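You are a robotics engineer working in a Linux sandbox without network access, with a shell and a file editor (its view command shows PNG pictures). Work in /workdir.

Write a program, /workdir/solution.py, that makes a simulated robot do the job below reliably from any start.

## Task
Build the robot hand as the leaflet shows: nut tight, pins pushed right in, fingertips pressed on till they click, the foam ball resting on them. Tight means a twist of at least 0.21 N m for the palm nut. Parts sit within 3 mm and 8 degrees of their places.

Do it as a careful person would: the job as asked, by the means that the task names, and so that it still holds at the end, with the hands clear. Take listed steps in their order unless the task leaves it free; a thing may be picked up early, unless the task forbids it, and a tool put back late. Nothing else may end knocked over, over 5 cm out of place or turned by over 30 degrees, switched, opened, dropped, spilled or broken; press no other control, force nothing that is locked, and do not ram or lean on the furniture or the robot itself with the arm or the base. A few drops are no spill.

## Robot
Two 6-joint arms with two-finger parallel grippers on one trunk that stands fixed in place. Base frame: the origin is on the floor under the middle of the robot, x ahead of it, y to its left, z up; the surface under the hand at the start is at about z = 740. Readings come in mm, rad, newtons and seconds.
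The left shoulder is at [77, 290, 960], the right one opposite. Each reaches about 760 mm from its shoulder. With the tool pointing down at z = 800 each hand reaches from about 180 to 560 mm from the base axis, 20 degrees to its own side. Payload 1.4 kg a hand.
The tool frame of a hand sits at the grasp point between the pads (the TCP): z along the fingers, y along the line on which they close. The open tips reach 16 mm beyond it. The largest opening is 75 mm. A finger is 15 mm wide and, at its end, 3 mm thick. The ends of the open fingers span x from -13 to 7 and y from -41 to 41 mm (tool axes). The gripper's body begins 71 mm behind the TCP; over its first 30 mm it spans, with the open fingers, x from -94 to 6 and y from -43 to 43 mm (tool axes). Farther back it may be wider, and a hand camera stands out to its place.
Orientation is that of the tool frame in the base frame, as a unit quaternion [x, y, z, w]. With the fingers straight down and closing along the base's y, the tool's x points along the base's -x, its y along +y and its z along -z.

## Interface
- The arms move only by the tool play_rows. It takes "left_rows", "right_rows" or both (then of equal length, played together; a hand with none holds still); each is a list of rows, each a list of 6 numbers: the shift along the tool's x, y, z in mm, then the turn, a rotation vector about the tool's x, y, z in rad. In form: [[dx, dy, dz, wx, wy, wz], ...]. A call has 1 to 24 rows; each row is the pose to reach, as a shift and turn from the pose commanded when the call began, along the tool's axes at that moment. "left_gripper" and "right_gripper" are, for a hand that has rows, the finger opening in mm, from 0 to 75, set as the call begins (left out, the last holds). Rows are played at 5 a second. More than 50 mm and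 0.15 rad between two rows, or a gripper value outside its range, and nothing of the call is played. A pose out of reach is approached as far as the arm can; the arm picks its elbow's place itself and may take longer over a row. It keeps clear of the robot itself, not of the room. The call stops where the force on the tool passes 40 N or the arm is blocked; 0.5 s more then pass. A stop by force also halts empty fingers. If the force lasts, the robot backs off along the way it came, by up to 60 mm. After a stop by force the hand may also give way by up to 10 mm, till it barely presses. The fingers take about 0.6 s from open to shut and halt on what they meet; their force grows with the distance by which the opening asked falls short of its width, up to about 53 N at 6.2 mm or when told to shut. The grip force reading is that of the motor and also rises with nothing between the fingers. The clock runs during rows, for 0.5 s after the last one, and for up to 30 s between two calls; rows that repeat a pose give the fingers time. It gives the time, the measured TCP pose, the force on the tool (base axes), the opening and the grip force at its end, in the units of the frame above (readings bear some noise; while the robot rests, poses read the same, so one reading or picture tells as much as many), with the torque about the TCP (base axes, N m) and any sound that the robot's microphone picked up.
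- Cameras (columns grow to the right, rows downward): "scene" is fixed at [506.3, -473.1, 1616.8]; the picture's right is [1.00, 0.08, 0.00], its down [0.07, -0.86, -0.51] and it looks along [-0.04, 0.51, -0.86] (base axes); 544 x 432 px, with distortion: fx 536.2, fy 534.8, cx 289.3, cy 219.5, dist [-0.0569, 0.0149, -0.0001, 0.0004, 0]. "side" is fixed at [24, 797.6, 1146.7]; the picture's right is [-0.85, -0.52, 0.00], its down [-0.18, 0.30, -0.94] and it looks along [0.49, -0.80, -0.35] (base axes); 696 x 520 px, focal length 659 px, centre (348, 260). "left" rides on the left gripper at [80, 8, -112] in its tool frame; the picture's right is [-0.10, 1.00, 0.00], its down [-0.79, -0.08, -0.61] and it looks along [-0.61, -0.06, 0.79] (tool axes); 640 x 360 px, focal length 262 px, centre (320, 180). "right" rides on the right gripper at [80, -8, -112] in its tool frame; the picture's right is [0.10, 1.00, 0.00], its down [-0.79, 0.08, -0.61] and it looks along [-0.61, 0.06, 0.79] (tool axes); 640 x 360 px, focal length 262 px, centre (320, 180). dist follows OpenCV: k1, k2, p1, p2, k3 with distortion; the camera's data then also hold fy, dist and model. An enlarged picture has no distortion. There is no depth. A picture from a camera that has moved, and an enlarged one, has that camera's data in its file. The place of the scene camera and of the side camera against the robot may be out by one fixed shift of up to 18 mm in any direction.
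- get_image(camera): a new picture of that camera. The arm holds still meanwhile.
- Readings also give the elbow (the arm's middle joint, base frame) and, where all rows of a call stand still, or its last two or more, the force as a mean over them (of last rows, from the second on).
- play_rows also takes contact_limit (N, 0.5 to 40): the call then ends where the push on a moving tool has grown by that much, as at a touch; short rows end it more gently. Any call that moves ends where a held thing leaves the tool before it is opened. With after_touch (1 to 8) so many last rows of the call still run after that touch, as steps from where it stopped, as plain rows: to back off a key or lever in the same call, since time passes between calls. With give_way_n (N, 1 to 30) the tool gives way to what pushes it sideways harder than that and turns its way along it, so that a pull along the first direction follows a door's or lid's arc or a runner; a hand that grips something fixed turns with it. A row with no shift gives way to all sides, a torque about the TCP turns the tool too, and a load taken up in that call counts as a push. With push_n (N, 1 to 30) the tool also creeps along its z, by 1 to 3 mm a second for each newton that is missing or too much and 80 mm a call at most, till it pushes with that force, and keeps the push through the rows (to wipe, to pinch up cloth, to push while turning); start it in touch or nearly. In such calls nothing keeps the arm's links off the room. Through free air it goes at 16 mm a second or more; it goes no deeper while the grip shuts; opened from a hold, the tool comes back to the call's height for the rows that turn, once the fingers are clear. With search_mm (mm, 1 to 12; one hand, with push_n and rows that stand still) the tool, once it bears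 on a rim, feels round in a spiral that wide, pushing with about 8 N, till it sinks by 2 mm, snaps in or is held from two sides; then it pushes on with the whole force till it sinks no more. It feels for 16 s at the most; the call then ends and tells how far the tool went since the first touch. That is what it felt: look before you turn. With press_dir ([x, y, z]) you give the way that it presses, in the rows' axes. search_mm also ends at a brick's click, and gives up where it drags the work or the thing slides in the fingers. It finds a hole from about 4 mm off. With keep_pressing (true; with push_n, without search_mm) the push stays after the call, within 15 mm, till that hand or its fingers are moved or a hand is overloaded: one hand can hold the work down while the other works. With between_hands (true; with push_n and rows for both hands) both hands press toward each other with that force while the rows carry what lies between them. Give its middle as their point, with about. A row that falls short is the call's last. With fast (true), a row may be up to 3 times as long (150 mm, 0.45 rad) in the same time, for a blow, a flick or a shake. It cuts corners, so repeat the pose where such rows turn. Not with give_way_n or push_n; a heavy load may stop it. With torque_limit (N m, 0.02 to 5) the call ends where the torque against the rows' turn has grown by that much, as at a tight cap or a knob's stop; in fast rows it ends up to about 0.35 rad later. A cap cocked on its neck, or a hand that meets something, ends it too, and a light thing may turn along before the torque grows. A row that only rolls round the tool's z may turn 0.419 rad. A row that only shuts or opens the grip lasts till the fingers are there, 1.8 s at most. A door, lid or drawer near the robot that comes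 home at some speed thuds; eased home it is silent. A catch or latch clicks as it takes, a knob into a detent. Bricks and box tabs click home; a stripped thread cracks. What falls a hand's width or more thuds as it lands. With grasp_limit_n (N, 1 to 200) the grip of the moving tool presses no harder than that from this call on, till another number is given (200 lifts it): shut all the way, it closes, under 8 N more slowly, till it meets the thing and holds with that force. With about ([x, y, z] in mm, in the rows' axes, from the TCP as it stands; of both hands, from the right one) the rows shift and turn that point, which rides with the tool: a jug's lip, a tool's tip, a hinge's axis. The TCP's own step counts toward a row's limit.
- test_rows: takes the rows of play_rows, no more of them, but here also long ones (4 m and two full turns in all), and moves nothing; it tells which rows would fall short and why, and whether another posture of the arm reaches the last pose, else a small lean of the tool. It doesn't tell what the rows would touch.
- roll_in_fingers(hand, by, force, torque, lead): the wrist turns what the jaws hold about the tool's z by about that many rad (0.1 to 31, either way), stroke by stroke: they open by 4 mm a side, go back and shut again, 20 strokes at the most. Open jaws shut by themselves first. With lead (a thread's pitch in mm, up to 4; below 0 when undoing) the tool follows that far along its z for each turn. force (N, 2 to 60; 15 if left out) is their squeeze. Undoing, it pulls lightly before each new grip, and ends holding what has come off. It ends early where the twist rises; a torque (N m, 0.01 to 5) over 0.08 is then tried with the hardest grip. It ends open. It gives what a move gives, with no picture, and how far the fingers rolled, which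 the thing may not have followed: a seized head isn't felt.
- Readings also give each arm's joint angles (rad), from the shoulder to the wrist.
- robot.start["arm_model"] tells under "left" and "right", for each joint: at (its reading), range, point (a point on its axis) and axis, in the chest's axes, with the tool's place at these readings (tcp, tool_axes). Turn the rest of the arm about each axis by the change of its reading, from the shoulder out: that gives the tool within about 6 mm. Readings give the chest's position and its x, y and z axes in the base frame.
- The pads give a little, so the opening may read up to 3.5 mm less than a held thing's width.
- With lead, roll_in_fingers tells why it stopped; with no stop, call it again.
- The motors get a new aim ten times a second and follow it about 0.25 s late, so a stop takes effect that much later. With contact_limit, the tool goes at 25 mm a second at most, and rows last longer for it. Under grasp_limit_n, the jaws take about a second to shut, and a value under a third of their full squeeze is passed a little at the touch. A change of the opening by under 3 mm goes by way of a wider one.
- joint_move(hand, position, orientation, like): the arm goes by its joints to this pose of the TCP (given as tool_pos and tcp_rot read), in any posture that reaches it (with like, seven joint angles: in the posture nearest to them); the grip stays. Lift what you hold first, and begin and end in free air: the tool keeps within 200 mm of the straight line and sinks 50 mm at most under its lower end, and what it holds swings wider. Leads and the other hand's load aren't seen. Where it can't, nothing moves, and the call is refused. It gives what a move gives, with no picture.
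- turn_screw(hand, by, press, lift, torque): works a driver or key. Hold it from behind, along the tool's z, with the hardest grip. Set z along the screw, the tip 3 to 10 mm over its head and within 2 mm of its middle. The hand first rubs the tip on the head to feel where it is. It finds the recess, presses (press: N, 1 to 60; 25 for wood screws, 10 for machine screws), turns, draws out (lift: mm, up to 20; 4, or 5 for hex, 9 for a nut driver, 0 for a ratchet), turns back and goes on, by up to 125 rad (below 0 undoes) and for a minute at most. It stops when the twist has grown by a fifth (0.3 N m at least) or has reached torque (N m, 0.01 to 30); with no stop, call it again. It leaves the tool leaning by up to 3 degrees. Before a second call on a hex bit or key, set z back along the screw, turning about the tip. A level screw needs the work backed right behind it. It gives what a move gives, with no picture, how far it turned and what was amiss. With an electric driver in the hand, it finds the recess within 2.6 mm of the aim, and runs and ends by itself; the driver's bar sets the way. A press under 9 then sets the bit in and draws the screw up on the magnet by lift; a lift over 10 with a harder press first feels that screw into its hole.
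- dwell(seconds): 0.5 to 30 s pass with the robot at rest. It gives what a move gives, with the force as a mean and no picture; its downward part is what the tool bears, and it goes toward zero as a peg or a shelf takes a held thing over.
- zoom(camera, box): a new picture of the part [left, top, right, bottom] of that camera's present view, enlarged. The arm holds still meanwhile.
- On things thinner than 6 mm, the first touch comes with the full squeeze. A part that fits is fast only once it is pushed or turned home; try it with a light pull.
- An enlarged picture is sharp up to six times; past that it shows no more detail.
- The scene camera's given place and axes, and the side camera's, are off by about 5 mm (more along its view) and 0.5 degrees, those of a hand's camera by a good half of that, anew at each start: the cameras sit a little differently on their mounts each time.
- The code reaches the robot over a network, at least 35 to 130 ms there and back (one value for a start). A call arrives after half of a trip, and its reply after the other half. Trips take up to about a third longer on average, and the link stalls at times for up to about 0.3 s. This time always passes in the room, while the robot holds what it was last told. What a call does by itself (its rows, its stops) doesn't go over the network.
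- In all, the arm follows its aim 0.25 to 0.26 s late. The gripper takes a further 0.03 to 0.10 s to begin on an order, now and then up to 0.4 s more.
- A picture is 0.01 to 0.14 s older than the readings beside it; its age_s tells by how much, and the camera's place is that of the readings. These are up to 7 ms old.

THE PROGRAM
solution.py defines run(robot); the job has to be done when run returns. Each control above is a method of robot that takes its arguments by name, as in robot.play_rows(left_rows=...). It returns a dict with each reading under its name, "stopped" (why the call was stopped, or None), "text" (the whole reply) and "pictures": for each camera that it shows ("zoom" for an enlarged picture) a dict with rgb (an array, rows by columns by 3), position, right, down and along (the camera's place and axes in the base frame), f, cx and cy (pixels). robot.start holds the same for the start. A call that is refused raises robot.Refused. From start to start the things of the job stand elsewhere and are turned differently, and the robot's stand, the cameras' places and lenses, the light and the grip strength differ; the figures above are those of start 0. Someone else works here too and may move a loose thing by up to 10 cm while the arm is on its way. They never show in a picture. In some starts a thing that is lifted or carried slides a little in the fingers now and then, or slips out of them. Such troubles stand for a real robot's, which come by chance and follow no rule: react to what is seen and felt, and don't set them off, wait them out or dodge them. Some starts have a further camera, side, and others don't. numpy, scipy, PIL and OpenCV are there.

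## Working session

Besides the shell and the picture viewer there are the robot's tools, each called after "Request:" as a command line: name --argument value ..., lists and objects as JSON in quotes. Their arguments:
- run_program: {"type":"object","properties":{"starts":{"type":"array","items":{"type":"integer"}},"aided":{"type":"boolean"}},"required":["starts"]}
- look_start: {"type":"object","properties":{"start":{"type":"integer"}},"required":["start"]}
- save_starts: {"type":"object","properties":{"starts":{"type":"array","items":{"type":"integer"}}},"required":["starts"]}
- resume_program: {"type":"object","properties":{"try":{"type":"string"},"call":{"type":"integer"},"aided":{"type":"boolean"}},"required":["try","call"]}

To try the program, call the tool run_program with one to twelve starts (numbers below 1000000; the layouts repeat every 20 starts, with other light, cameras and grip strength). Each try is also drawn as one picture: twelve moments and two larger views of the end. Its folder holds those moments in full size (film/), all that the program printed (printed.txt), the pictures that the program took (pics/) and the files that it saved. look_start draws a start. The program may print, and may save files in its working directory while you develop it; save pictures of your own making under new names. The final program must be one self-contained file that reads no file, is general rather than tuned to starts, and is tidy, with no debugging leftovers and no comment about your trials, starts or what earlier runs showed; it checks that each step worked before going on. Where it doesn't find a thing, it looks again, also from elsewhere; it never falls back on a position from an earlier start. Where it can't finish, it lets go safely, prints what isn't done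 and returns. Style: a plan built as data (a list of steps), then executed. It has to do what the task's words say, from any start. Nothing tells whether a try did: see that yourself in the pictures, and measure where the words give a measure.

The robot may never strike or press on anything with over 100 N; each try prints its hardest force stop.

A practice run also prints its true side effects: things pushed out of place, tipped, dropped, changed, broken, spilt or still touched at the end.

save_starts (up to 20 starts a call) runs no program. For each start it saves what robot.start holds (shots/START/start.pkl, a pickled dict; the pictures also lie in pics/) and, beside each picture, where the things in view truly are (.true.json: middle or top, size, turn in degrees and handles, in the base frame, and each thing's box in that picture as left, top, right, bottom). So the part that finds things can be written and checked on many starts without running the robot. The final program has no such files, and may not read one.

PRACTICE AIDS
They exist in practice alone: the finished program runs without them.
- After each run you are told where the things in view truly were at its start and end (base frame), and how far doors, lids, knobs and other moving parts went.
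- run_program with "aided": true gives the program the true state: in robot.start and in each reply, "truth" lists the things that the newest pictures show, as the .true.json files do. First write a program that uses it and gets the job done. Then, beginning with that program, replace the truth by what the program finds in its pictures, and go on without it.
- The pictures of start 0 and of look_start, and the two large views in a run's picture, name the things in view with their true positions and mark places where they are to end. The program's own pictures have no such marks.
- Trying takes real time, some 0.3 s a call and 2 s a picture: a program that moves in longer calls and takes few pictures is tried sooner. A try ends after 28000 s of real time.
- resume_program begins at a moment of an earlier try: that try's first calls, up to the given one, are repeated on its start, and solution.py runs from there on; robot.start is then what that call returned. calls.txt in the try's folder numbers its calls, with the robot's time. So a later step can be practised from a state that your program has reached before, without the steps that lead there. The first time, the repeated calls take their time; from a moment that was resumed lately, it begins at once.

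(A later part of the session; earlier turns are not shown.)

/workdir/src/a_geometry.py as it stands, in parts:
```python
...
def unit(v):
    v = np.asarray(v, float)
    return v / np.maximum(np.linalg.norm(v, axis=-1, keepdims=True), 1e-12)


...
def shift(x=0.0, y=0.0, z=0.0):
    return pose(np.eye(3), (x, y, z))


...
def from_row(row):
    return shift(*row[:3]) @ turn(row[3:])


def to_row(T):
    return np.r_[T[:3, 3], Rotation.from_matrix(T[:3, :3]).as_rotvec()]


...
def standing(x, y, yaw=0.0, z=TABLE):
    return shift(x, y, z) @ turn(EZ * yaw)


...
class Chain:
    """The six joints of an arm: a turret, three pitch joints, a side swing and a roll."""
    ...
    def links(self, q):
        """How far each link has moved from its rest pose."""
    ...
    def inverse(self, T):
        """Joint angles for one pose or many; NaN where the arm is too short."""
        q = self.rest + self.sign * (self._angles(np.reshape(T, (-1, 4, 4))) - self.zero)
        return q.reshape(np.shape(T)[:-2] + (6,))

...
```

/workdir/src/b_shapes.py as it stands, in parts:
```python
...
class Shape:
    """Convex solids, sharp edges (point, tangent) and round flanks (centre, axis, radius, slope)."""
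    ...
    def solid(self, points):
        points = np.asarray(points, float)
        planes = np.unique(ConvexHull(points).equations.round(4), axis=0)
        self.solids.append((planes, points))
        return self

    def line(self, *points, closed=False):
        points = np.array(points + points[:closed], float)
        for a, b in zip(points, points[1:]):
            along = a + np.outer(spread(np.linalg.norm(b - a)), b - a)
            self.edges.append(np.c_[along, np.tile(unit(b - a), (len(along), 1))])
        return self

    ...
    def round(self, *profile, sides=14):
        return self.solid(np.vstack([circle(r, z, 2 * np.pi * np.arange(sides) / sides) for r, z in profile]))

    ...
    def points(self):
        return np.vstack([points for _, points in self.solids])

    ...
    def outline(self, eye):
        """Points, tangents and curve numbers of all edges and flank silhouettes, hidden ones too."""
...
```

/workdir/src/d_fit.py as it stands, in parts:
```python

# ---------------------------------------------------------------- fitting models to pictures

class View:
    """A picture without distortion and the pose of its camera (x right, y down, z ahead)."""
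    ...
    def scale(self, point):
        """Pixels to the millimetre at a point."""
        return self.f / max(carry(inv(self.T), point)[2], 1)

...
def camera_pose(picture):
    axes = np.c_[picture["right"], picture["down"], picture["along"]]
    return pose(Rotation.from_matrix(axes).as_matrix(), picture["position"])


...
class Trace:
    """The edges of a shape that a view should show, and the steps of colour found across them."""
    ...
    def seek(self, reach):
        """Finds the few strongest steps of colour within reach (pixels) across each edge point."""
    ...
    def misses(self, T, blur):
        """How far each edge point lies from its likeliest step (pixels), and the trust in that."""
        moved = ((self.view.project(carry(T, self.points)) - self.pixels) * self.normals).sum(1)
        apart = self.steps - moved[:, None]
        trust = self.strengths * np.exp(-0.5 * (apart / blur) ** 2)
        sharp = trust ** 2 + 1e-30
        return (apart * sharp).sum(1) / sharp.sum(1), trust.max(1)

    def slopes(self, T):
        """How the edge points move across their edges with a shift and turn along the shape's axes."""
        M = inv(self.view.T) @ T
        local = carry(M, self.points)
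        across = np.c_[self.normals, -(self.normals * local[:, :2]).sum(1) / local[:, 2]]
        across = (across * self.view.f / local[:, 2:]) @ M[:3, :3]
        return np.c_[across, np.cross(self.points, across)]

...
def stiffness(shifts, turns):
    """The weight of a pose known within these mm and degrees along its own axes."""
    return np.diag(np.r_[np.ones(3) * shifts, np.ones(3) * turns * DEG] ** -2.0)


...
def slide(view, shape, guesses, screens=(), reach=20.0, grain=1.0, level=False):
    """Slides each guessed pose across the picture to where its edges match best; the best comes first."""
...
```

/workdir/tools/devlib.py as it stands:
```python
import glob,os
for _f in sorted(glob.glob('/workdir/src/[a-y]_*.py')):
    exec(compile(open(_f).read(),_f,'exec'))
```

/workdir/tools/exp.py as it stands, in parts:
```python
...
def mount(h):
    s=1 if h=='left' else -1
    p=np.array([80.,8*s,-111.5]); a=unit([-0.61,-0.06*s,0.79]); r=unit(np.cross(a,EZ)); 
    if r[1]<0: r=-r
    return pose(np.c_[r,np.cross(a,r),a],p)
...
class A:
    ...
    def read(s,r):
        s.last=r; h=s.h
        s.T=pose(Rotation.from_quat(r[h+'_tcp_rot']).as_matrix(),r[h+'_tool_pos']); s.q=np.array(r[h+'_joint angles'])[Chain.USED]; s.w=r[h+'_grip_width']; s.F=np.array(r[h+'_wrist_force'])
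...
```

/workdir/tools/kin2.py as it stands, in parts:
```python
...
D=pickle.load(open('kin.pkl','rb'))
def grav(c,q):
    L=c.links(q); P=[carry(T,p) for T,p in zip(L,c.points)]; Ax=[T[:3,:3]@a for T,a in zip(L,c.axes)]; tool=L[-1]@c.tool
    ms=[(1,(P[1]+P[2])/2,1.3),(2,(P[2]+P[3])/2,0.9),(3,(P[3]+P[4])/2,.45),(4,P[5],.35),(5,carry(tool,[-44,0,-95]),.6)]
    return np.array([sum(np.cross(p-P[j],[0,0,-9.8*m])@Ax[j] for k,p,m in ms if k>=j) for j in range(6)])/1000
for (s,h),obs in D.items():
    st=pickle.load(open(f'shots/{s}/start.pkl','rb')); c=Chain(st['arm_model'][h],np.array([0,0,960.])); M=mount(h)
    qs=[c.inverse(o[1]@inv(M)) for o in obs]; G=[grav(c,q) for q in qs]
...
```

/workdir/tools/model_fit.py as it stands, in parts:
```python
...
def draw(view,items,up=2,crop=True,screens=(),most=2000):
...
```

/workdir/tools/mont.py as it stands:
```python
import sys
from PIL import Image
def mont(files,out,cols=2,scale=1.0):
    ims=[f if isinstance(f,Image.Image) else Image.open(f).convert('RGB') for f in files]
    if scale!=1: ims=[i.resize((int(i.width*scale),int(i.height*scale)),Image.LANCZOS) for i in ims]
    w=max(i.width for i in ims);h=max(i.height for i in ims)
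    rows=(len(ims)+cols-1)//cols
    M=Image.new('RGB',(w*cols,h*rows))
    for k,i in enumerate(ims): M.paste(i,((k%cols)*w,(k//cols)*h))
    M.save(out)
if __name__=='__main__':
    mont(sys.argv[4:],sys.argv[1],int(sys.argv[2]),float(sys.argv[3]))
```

Request:
run_program --starts '[4,14]' --aided true

```text
start 4: the program ran to its end; ended at 19 s after 17 calls; force stops 0; side effects: none; picture: runs/006_start4/film.png
truly, at the start (base frame, mm): wrist base middle [353.0, 124.0, 787.0], turned 102.0 degrees; palm plate middle [491.0, 371.0, 755.0], turned 117.0 degrees; finger motor middle [416.0, 241.0, 764.0], turned 164.0 degrees; robot finger middle [562.0, -21.0, 795.0], turned 11.0 degrees; knuckle pin middle [320.0, 9.0, 748.0], turned -76.0 degrees; finger motor middle [296.0, 371.0, 764.0], turned -61.0 degrees; robot finger middle [573.0, -80.0, 795.0], turned 11.0 degrees; knuckle pin middle [379.0, -36.0, 748.0], turned -89.0 degrees; finger motor middle [612.0, 396.0, 764.0], turned -89.0 degrees; robot finger middle [584.0, -139.0, 795.0], turned 11.0 degrees; knuckle pin middle [345.0, -98.0, 748.0], turned -94.0 degrees; small foam ball middle [479.0, -163.0, 765.0], turned 101.0 degrees; fingertip middle [475.0, 87.0, 750.0], turned 110.0 degrees; fingertip middle [456.0, -17.0, 750.0], turned -66.0 degrees; fingertip middle [492.0, -77.0, 750.0], turned 79.0 degrees; palm nut middle [507.0, 184.0, 747.0], turned 173.0 degrees
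truly, at the end (base frame, mm): wrist base middle [399.0, 158.0, 787.0], turned 154.0 degrees; palm plate middle [491.0, 371.0, 755.0], turned 117.0 degrees; finger motor middle [416.0, 241.0, 764.0], turned 164.0 degrees; robot finger middle [562.0, -21.0, 795.0], turned 11.0 degrees; knuckle pin middle [320.0, 9.0, 748.0], turned -76.0 degrees; finger motor middle [296.0, 371.0, 764.0], turned -61.0 degrees; robot finger middle [573.0, -80.0, 795.0], turned 11.0 degrees; knuckle pin middle [379.0, -36.0, 748.0], turned -89.0 degrees; finger motor middle [612.0, 396.0, 764.0], turned -89.0 degrees; robot finger middle [584.0, -139.0, 795.0], turned 11.0 degrees; knuckle pin middle [345.0, -98.0, 748.0], turned -94.0 degrees; small foam ball middle [479.0, -163.0, 765.0], turned 101.0 degrees; fingertip middle [475.0, 87.0, 750.0], turned 110.0 degrees; fingertip middle [456.0, -17.0, 750.0], turned -66.0 degrees; fingertip middle [492.0, -77.0, 750.0], turned 79.0 degrees; palm nut middle [507.0, 184.0, 747.0], turned 173.0 degrees
7.8 52.2
[350.2 123.  817.1] [350.2 122.  828. ] [-0.4  0.9 -7.4] 7.6 [{'name': 'wrist base', 'centre': [353.0, 124.0, 787.0], 'size': [124.0, 124.0, 93.0], 'yaw': 102.0, 'tilt': 0, 'foot_top_z': [740.0, 833.0]}]
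[347.9 123.9 820. ] [350.3 122.  841. ] [ -1.6   0.2 -13.3] 7.6 [{'name': 'wrist base', 'centre': [350.0, 125.0, 788.0], 'size': [124.0, 124.0, 93.0], 'yaw': 102.0, 'tilt': 1, 'foot_top_z': [741.0, 836.0]}]
[347.8 124.7 825.9] [350.3 122.  854. ] [  0.4  -1.  -13.1] 7.6 [{'name': 'wrist base', 'centre': [350.0, 126.0, 794.0], 'size': [124.0, 124.0, 93.0], 'yaw': 102.0, 'tilt': 1, 'foot_top_z': [745.0, 843.0]}]
[403.3 157.  830. ] [405.4 152.5 855.3] [  1.8  -1.1 -12.4] 7.6 [{'name': 'wrist base', 'centre': [400.0, 157.0, 798.0], 'size': [124.0, 124.0, 93.0], 'yaw': 153.0, 'tilt': 2, 'foot_top_z': [748.0, 847.0]}]
[402.9 157.5 817.4] [405.3 152.5 816.4] [-0.8  2.   1.6] 7.8 [{'name': 'wrist base', 'centre': [399.0, 158.0, 787.0], 'size': [124.0, 124.0, 93.0], 'yaw': 154.0, 'tilt': 0, 'foot_top_z': [740.0, 833.0]}]
[403.9 154.9 896.7] [405.6 152.5 901.3] [ 1.3  0.1 -1.3] 39.9 [{'name': 'wrist base', 'centre': [399.0, 158.0, 787.0], 'size': [124.0, 124.0, 93.0], 'yaw': 154.0, 'tilt': 0, 'foot_top_z': [740.0, 833.0]}]

start 14: the program ran to its end; ended at 10 s after 9 calls; force stops 0; side effects: none; picture: runs/006_start14/film.png
truly, at the start (base frame, mm): wrist base middle [363.0, 145.0, 787.0], turned 104.0 degrees; palm plate middle [560.0, 486.0, 755.0], turned 95.0 degrees; finger motor middle [423.0, 366.0, 764.0], turned 37.0 degrees; robot finger middle [544.0, 82.0, 795.0], turned 24.0 degrees; knuckle pin middle [336.0, 24.0, 748.0], turned -72.0 degrees; finger motor middle [321.0, 433.0, 764.0], turned -163.0 degrees; robot finger middle [568.0, 27.0, 795.0], turned 24.0 degrees; knuckle pin middle [408.0, 21.0, 748.0], turned -107.0 degrees; finger motor middle [402.0, 461.0, 764.0], turned -170.0 degrees; robot finger middle [593.0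, -28.0, 795.0], turned 24.0 degrees; knuckle pin middle [317.0, -88.0, 748.0], turned -66.0 degrees; small foam ball middle [350.0, -274.0, 765.0], turned 68.0 degrees; fingertip middle [469.0, -6.0, 750.0], turned -109.0 degrees; fingertip middle [422.0, -39.0, 750.0], turned -101.0 degrees; fingertip middle [481.0, -125.0, 750.0], turned -32.0 degrees; palm nut middle [506.0, 304.0, 747.0], turned 147.0 degrees
truly, at the end (base frame, mm): wrist base middle [363.0, 145.0, 787.0], turned 104.0 degrees; palm plate middle [560.0, 486.0, 755.0], turned 95.0 degrees; finger motor middle [423.0, 366.0, 764.0], turned 37.0 degrees; robot finger middle [544.0, 82.0, 795.0], turned 24.0 degrees; knuckle pin middle [336.0, 24.0, 748.0], turned -72.0 degrees; finger motor middle [321.0, 433.0, 764.0], turned -163.0 degrees; robot finger middle [568.0, 27.0, 795.0], turned 24.0 degrees; knuckle pin middle [408.0, 21.0, 748.0], turned -107.0 degrees; finger motor middle [402.0, 461.0, 764.0], turned -170.0 degrees; robot finger middle [593.0, -28.0, 795.0], turned 24.0 degrees; knuckle pin middle [317.0, -88.0, 748.0], turned -66.0 degrees; small foam ball middle [350.0, -274.0, 765.0], turned 68.0 degrees; fingertip middle [469.0, -6.0, 750.0], turned -109.0 degrees; fingertip middle [422.0, -39.0, 750.0], turned -101.0 degrees; fingertip middle [481.0, -125.0, 750.0], turned -32.0 degrees; palm nut middle [506.0, 304.0, 747.0], turned 147.0 degrees
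```

```bash
cd /workdir; python3 - <<'E'
import sys,pickle; sys.path.insert(0,'tools')
from mont import *
log=pickle.load(open('runs/006_start14/log.pkl','rb'))
g=lambda t:[Image.fromarray(e['pic']['rgb']).point(lambda v:min(255,int(255*(v/255)**.6))) for e in log if e['tag']==t]
mont(g('grip')+g('jaw'),'v/a.png',3,0.9)
E
```

```text
(no output)
```

View /workdir/v/a.png

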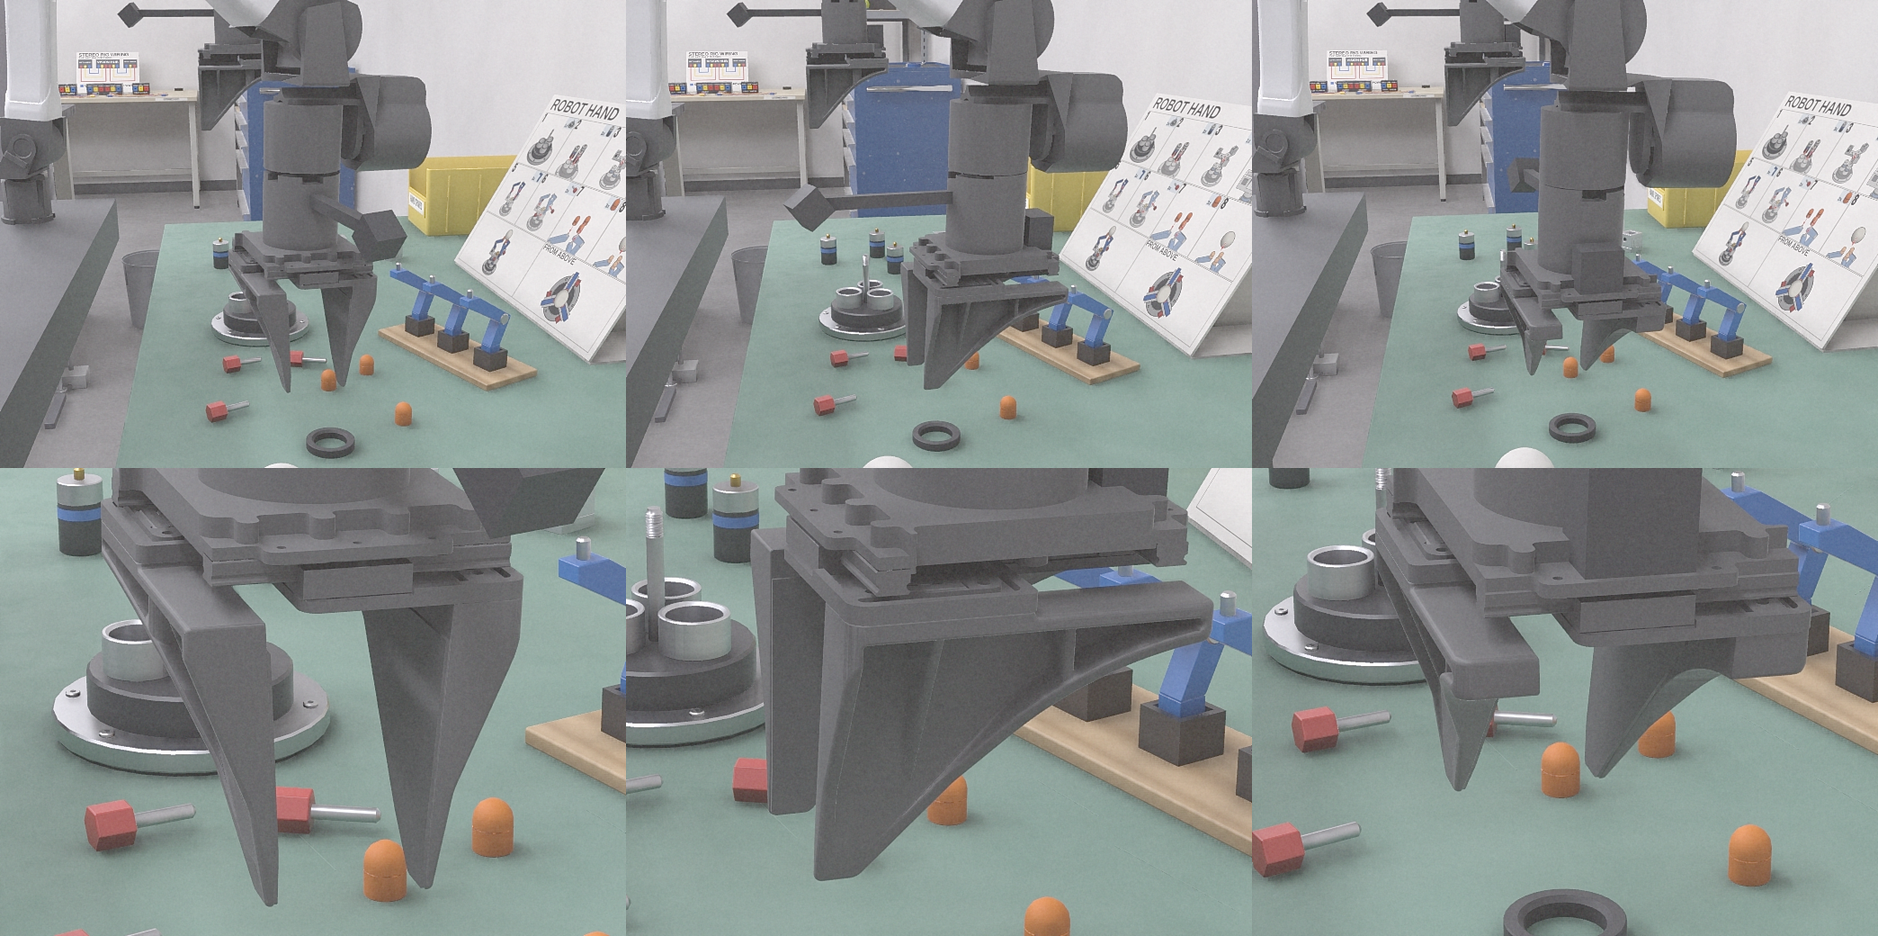

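```bash
cd /workdir; export OMP_NUM_THREADS=1 OPENBLAS_NUM_THREADS=1; cat > tools/fit_jaw.py <<'E'
from model_fit import *
np.set_printoptions(suppress=True,linewidth=200,precision=2)
def jaw(zt,x0,x1,x2,yi2,yo0,z1,yo1,z2,yo2,b0,b1,zb1,yb1,b2,zb2,yb2,zi,yb0,xo1,xo2):
    fi=[(x0,0,zt),(x1,0,zi),(x2,yi2,-52)]; fo=[(x0,yo0,zt),(xo1,yo1,z1),(xo2,yo2,z2)]; bi=[(b0,yb0,zt),(b1,yb1,zb1),(b2,yb2,zb2)]
    s=Shape().line(*fi).line(*fo).line(fi[0],*bi).line(fi[0],fo[0])
    s.solid(fi[:2]+fo[:2]+bi[:2]+[(b0,yo0,zt),(b1,yo1*.8,zb1)]).solid(fi[1:]+fo[1:]+bi[1:]+[(b2,14,zb2),(b1,yo1*.8,zb1),(b2,yi2,-52),(b2,yo2,-52)])
    return s
MIR=np.diag([1.,-1,1,1])
def both(j,w): return Shape().add(j,shift(0,w/2)).add(j,shift(0,-w/2)@MIR)
P=dict(zt=10,x0=4,x1=4,x2=4,yi2=2,yo0=2.5,z1=-12,yo1=8,z2=-47,yo2=21,b0=-7,b1=-26,zb1=-10,yb1=0,b2=-48,zb2=-30,yb2=1,zi=-8,yb0=0,xo1=4,xo2=4)
obs=[]
for s in (4,14):
    log=pickle.load(open(f'runs/005_start{s}/log.pkl','rb'))
    for e in log:
        if e['tag'] in('own','ownzoom'): obs.append([View(e['pic'],mount(e['hand'])),(s,e['hand']),e['w'],stiffness(2,.2)])
for e in pickle.load(open(f'runs/006_start14/log.pkl','rb')):
    if e['tag']=='jaw': obs.append([View(e['pic'],inv(e['T'])@camera_pose(e['pic'])),len(obs),e['w'],stiffness(10,2)])
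for s in range(20):
    st=pickle.load(open(f'shots/{s}/start.pkl','rb'))
    for h in('left','right'): obs.append([View(st['pictures'][h],mount(h)),(s,h),75,stiffness(2,.2)])
Ts={}; j=jaw(**P)
for v,k,w,W in obs:
    if k not in Ts: Ts[k]=slide(v,both(j,w),[EYE],reach=8 if isinstance(k,tuple) else 15)[0]
free=[k for k in P if k not in('zb1','zb2')]; orig=devlib.spread; P0=dict(P)
for it in range(30):
    rec=[]
    def r1(l): a=orig(l); rec.append(a); return a
    devlib.spread=r1; j=jaw(**P); alt=[]
    for k in free:
        q=iter(rec); devlib.spread=lambda l:next(q); alt.append(jaw(**{**P,k:P[k]+0.01}))
    devlib.spread=orig
    keys=list(Ts); n=len(free); N=n+6*len(keys); H=np.zeros((N,N)); g=np.zeros(N); H[:n,:n]=np.eye(n)/4; g[:n]=[(P0[k]-P[k])/25 for k in free]; rr=4*.9**it+.5; sc=[]; done=set(); cache={}
    for v,k,w,W in obs:
        w=round(w); T=Ts[k]
        if w not in cache: cache[w]=both(j,w),[both(a,w).outline(EZ)[0] for a in alt]
        sh,pts=cache[w]; tr=Trace(v,sh,T); s=v.scale(T[:3,3]); tr.seek(max(3,rr*s*1.3)); blur=max(1,rr*s*.5); m,t=tr.misses(T,blur); J=tr.slopes(T); sc.append(t.mean())
        K=np.array([((p[tr.kept]-tr.points)*J[:,:3]).sum(1)/.01 for p in pts]).T; o=n+6*keys.index(k); idx=np.r_[:n,o:o+6]; Jx=np.c_[K,J]; wt=t/(blur*1.5)**2
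        H[np.ix_(idx,idx)]+=Jx.T@(Jx*wt[:,None]); g[idx]+=Jx.T@(m*wt)
        if k not in done: done.add(k); H[o:o+6,o:o+6]+=W; g[o:o+6]+=W@to_row(inv(T))
    d=np.linalg.solve(H,g)
    for k,x in zip(free,d): P[k]+=x
    for i,k in enumerate(keys): Ts[k]=Ts[k]@from_row(d[n+6*i:n+6*i+6])
print({k:round(float(v),2) for k,v in P.items()}); print(np.array(sc))
r=np.array([to_row(T) for k,T in Ts.items() if isinstance(k,tuple)]); r[:,3:]/=DEG; print(r.mean(0),r.std(0))
for k in [(s,h) for s in(4,16,14,18) for h in('left','right')]:
    M=mount(k[1]); r=to_row(inv(M)@inv(Ts[k])@M); print(k,r[:3],r[3:]/DEG)
mont([draw(v,[(both(j,w),Ts[k])],up=u) for (v,k,w,W),u in zip([obs[i] for i in(0,3,5,24,25,26)],[1.5,1.5,1.5,1.3,1.3,1.3])],'v/a.png',3)
E
time python3 tools/fit_jaw.py
```

```text
{'zt': 14.32, 'x0': 5.49, 'x1': 5.8, 'x2': 6.03, 'yi2': 3.22, 'yo0': 2.97, 'z1': -12.98, 'yo1': 7.56, 'z2': -46.73, 'yo2': 21.63, 'b0': -6.18, 'b1': -26.73, 'zb1': -10.0, 'yb1': 0.51, 'b2': -45.62, 'zb2': -30.0, 'yb2': 2.12, 'zi': 0.2, 'yb0': 0.03, 'xo1': 5.99, 'xo2': 6.07}
[0.72 0.66 0.69 0.66 0.73 0.71 0.74 0.67 0.71 0.66 0.75 0.71 0.66 0.62 0.63 0.62 0.69 0.66 0.74 0.69 0.71 0.67 0.71 0.67 0.72 0.7  0.61 0.69 0.65 0.8  0.77 0.66 0.57 0.61 0.65 0.68 0.7  0.77 0.68
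 0.62 0.66 0.7  0.71 0.67 0.65 0.81 0.69 0.63 0.68 0.62 0.68 0.64 0.63 0.67 0.64 0.65 0.72 0.77 0.74 0.83 0.74 0.86 0.74 0.71 0.37 0.62 0.69]
[ 0.05  0.    0.62 -0.01 -0.    0.01] [2.27 1.78 2.74 0.14 0.09 0.1 ]
(4, 'left') [-4.18  0.72 -1.8 ] [ 0.26 -0.16  0.27]
(4, 'right') [-3.06  3.58 -3.59] [0.07 0.07 0.24]
(16, 'left') [ 2.72  0.07 -2.95] [-0.11  0.02 -0.01]
(16, 'right') [0.24 0.57 1.35] [-0.1  -0.23 -0.17]
(14, 'left') [ 0.8   4.13 -2.37] [-0.26  0.08 -0.04]
(14, 'right') [0.82 2.54 0.63] [0.07 0.22 0.34]
(18, 'left') [1.88 0.9  1.86] [-0.07 -0.01  0.01]
(18, 'right') [-0.13  1.42 -3.93] [-0.08 -0.02 -0.06]
real	0m6.859s
user	0m6.303s
sys	0m0.354s
```

View /workdir/v/a.png

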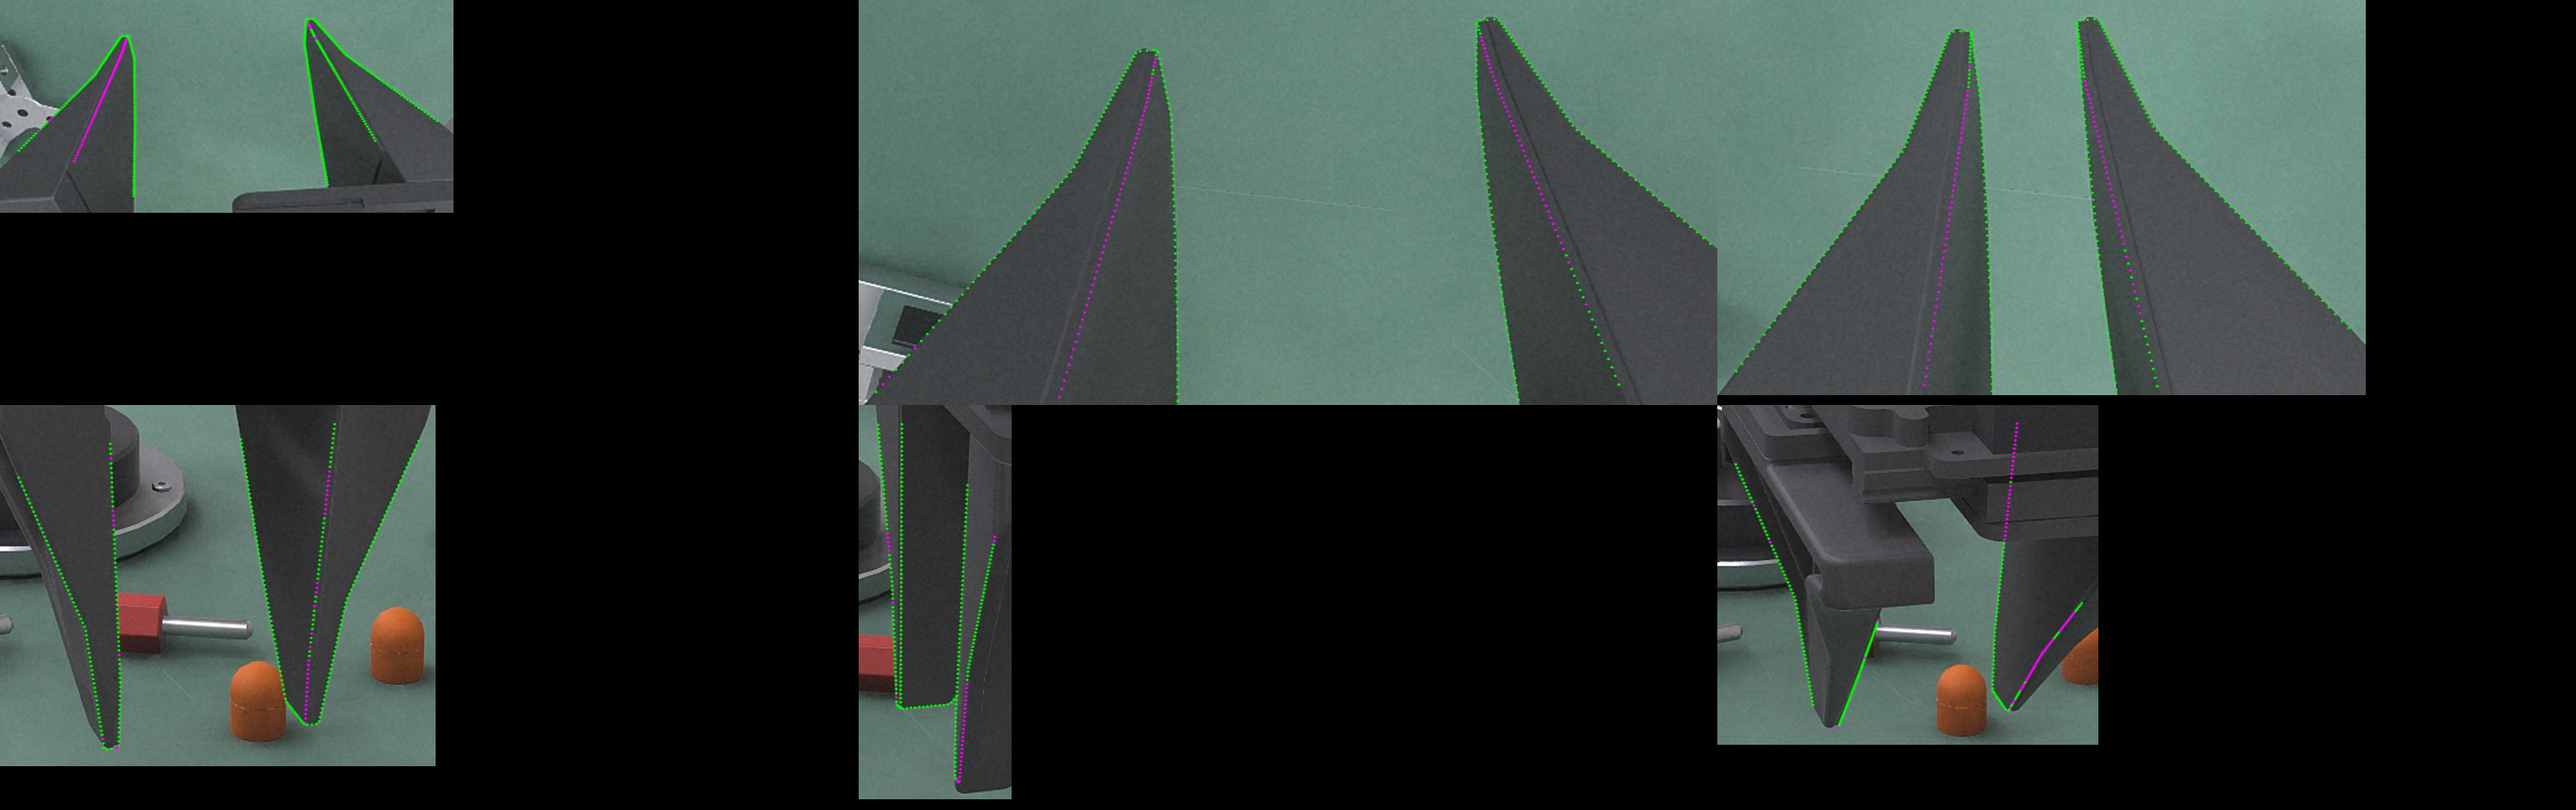

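```bash
cd /workdir; export OMP_NUM_THREADS=1 OPENBLAS_NUM_THREADS=1; cat > tools/kin3.py <<'E'
exec(open('/workdir/tools/kin2.py').read().split('for (s,h)')[0])
MJ={(4,'left'):[-4.18,.72,-1.8,.26,-.16,.27],(4,'right'):[-3.06,3.58,-3.59,.07,.07,.24],(16,'left'):[2.72,.07,-2.95,-.11,.02,0],(16,'right'):[.24,.57,1.35,-.1,-.23,-.17],(14,'left'):[.8,4.13,-2.37,-.26,.08,-.04],(14,'right'):[.82,2.54,.63,.07,.22,.34],(18,'left'):[1.88,.9,1.86,-.07,0,0],(18,'right'):[-.13,1.42,-3.93,-.08,0,-.06]}
ext={'none':{},'sag':{'sag':[1e-6,.002,.003,.02,.02,1e-6]},'foot':{'foot':[5,5,5,1e-6,1e-6,1e-6]},'foot6':{'foot':[5,5,5,.01,.01,1e-6]},'gain':{'gain':[.02]*6},'len':{'len':[3]*6},'back':{'back':[.005]*6},'sag+gain':{'sag':[1e-6,.002,.003,.02,.02,1e-6],'gain':[.02]*6},'sag+len':{'sag':[1e-6,.002,.003,.02,.02,1e-6],'len':[3]*6},'sag+foot':{'sag':[1e-6,.002,.003,.02,.02,1e-6],'foot':[5,5,5,.01,.01,1e-6]},'all':{'sag':[1e-6,.002,.003,.02,.02,1e-6],'foot':[5,5,5,.01,.01,1e-6],'back':[.005]*6}}
for name,E in ext.items():
  out=[]
  for (s,h),obs in D.items():
    st=pickle.load(open(f'shots/{s}/start.pkl','rb')); c=Chain(st['arm_model'][h],np.array([0,0,960.])); M=mount(h); mj=np.array(MJ[s,h])*[1,1,1,DEG,DEG,DEG]
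    qs=[c.inverse(o[1]@inv(M)) for o in obs]; G=[grav(c,q) for q in qs]; dq=np.sign(np.diff([c.rest]+qs,axis=0)); qm=np.mean(qs,0)
    sig=np.r_[[.1]*6,[.7]*3,[.002]*3,.3,.3,.005,np.concatenate([E.get(k,[1e-7]*6) for k in('sag','foot','gain','len','back')])]; act=sig>2e-6
    def res(y,raw=False):
        x=np.zeros(len(sig)); x[act]=y*sig[act]; r=[]
        for q,g,d,o in zip(qs,G,dq,obs):
            qq=q+x[:6]+x[15:21]*g+x[27:33]*(q-qm)+x[39:45]*d; L=c.links(qq); T=L[-1]@c.tool
            T[:3,3]+=L[1][:3,:3]@unit(c.points[2]-c.points[1])*x[33]+L[2][:3,:3]@unit(c.points[3]-c.points[2])*x[34]+L[3][:3,2]*x[35]+T[:3,:3]@x[36:39]
            r.append(to_row(inv(o[2])@o[4]@standing(*x[12:15],0)@inv(o[4])@shift(*c.points[0])@from_row(x[21:27])@shift(*-c.points[0])@T@M@from_row(mj+x[6:12])))
        if raw: return np.array(r),x
        return np.r_[(np.array(r)/[.4,.4,.4,.002,.002,.002]).ravel(),y]
    f=least_squares(res,np.zeros(act.sum()),method='lm'); r,x=res(f.x,True); out.append(2*f.cost)
    if name in('all',): print(s,h,'sag',x[15:21]/DEG,'foot',x[21:24],x[24:26]/DEG,'back',x[39:]/DEG,r[:,:3].std(0))
  print(name,np.round(out),round(sum(out)))
E
time python3 tools/kin3.py
```

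```text
none [203. 380. 233. 780. 211. 107. 511. 523.] 2948
sag [177. 337. 192. 572. 128. 101. 484. 506.] 2498
foot [102. 103. 142. 280. 183.  82. 226. 512.] 1630
foot6 [ 83.  44.  70. 253.  68.  46.  78. 381.] 1022
gain [122. 214. 145. 350. 102.  69. 332. 407.] 1742
len [119. 143. 160. 280. 181.  78. 248. 189.] 1398
back [148. 259. 208. 388. 142.  63. 447. 392.] 2046
sag+gain [121. 173. 145. 332. 100.  66. 278. 397.] 1612
sag+len [101. 127. 123. 250. 102.  68. 202. 171.] 1144
sag+foot [ 66.  44.  50. 232.  50.  42.  59. 341.] 884
4 left sag [ 0.    0.05 -0.01  0.37  0.66  0.  ] foot [ 2.21 -6.09 -2.68] [-0.23 -0.63] back [-0.14 -0.   -0.05 -0.1  -0.04  0.03] [0.21 0.19 0.26]
4 right sag [ 0.   -0.01  0.01 -0.07  0.62  0.  ] foot [11.85  2.96 -1.12] [ 0.04 -0.66] back [-0.1  -0.01  0.    0.01  0.03 -0.05] [0.28 0.26 0.23]
16 left sag [ 0.    0.05 -0.06  0.52  0.52  0.  ] foot [ 6.82  3.47 -2.29] [ 0.01 -0.85] back [-0.08 -0.03 -0.02 -0.03 -0.08 -0.04] [0.32 0.28 0.24]
16 right sag [ 0.    0.02 -0.17  0.65  0.35  0.  ] foot [15.57  4.11 -2.22] [-0.22  0.1 ] back [-0.17 -0.29 -0.18  0.13 -0.11  0.05] [0.55 0.65 0.87]
14 left sag [0.   0.04 0.01 0.4  0.63 0.  ] foot [ 3.64  0.52 -2.11] [-0.24 -1.04] back [-0.09 -0.02 -0.   -0.05  0.   -0.02] [0.21 0.23 0.26]
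14 right sag [0.   0.05 0.02 0.17 0.94 0.  ] foot [ 3.49  1.7  -4.  ] [ 0.06 -0.59] back [-0.06 -0.08 -0.    0.02  0.02 -0.13] [0.15 0.25 0.35]
18 left sag [ 0.    0.05 -0.05  0.46  0.55  0.  ] foot [-7.14  0.06 -2.54] [ 0.25 -0.93] back [-0.08 -0.02 -0.06 -0.09  0.01 -0.04] [0.31 0.26 0.27]
18 right sag [ 0.    0.13  0.06  0.62 -0.23  0.  ] foot [  1.62   0.97 -12.77] [-0.6  -0.63] back [-0.19 -0.   -0.05 -0.11 -0.11 -0.07] [0.47 0.52 0.41]
all [ 30.  30.  41. 108.  35.  24.  41. 261.] 571
real	0m29.028s
user	0m28.628s
sys	0m0.164s
```

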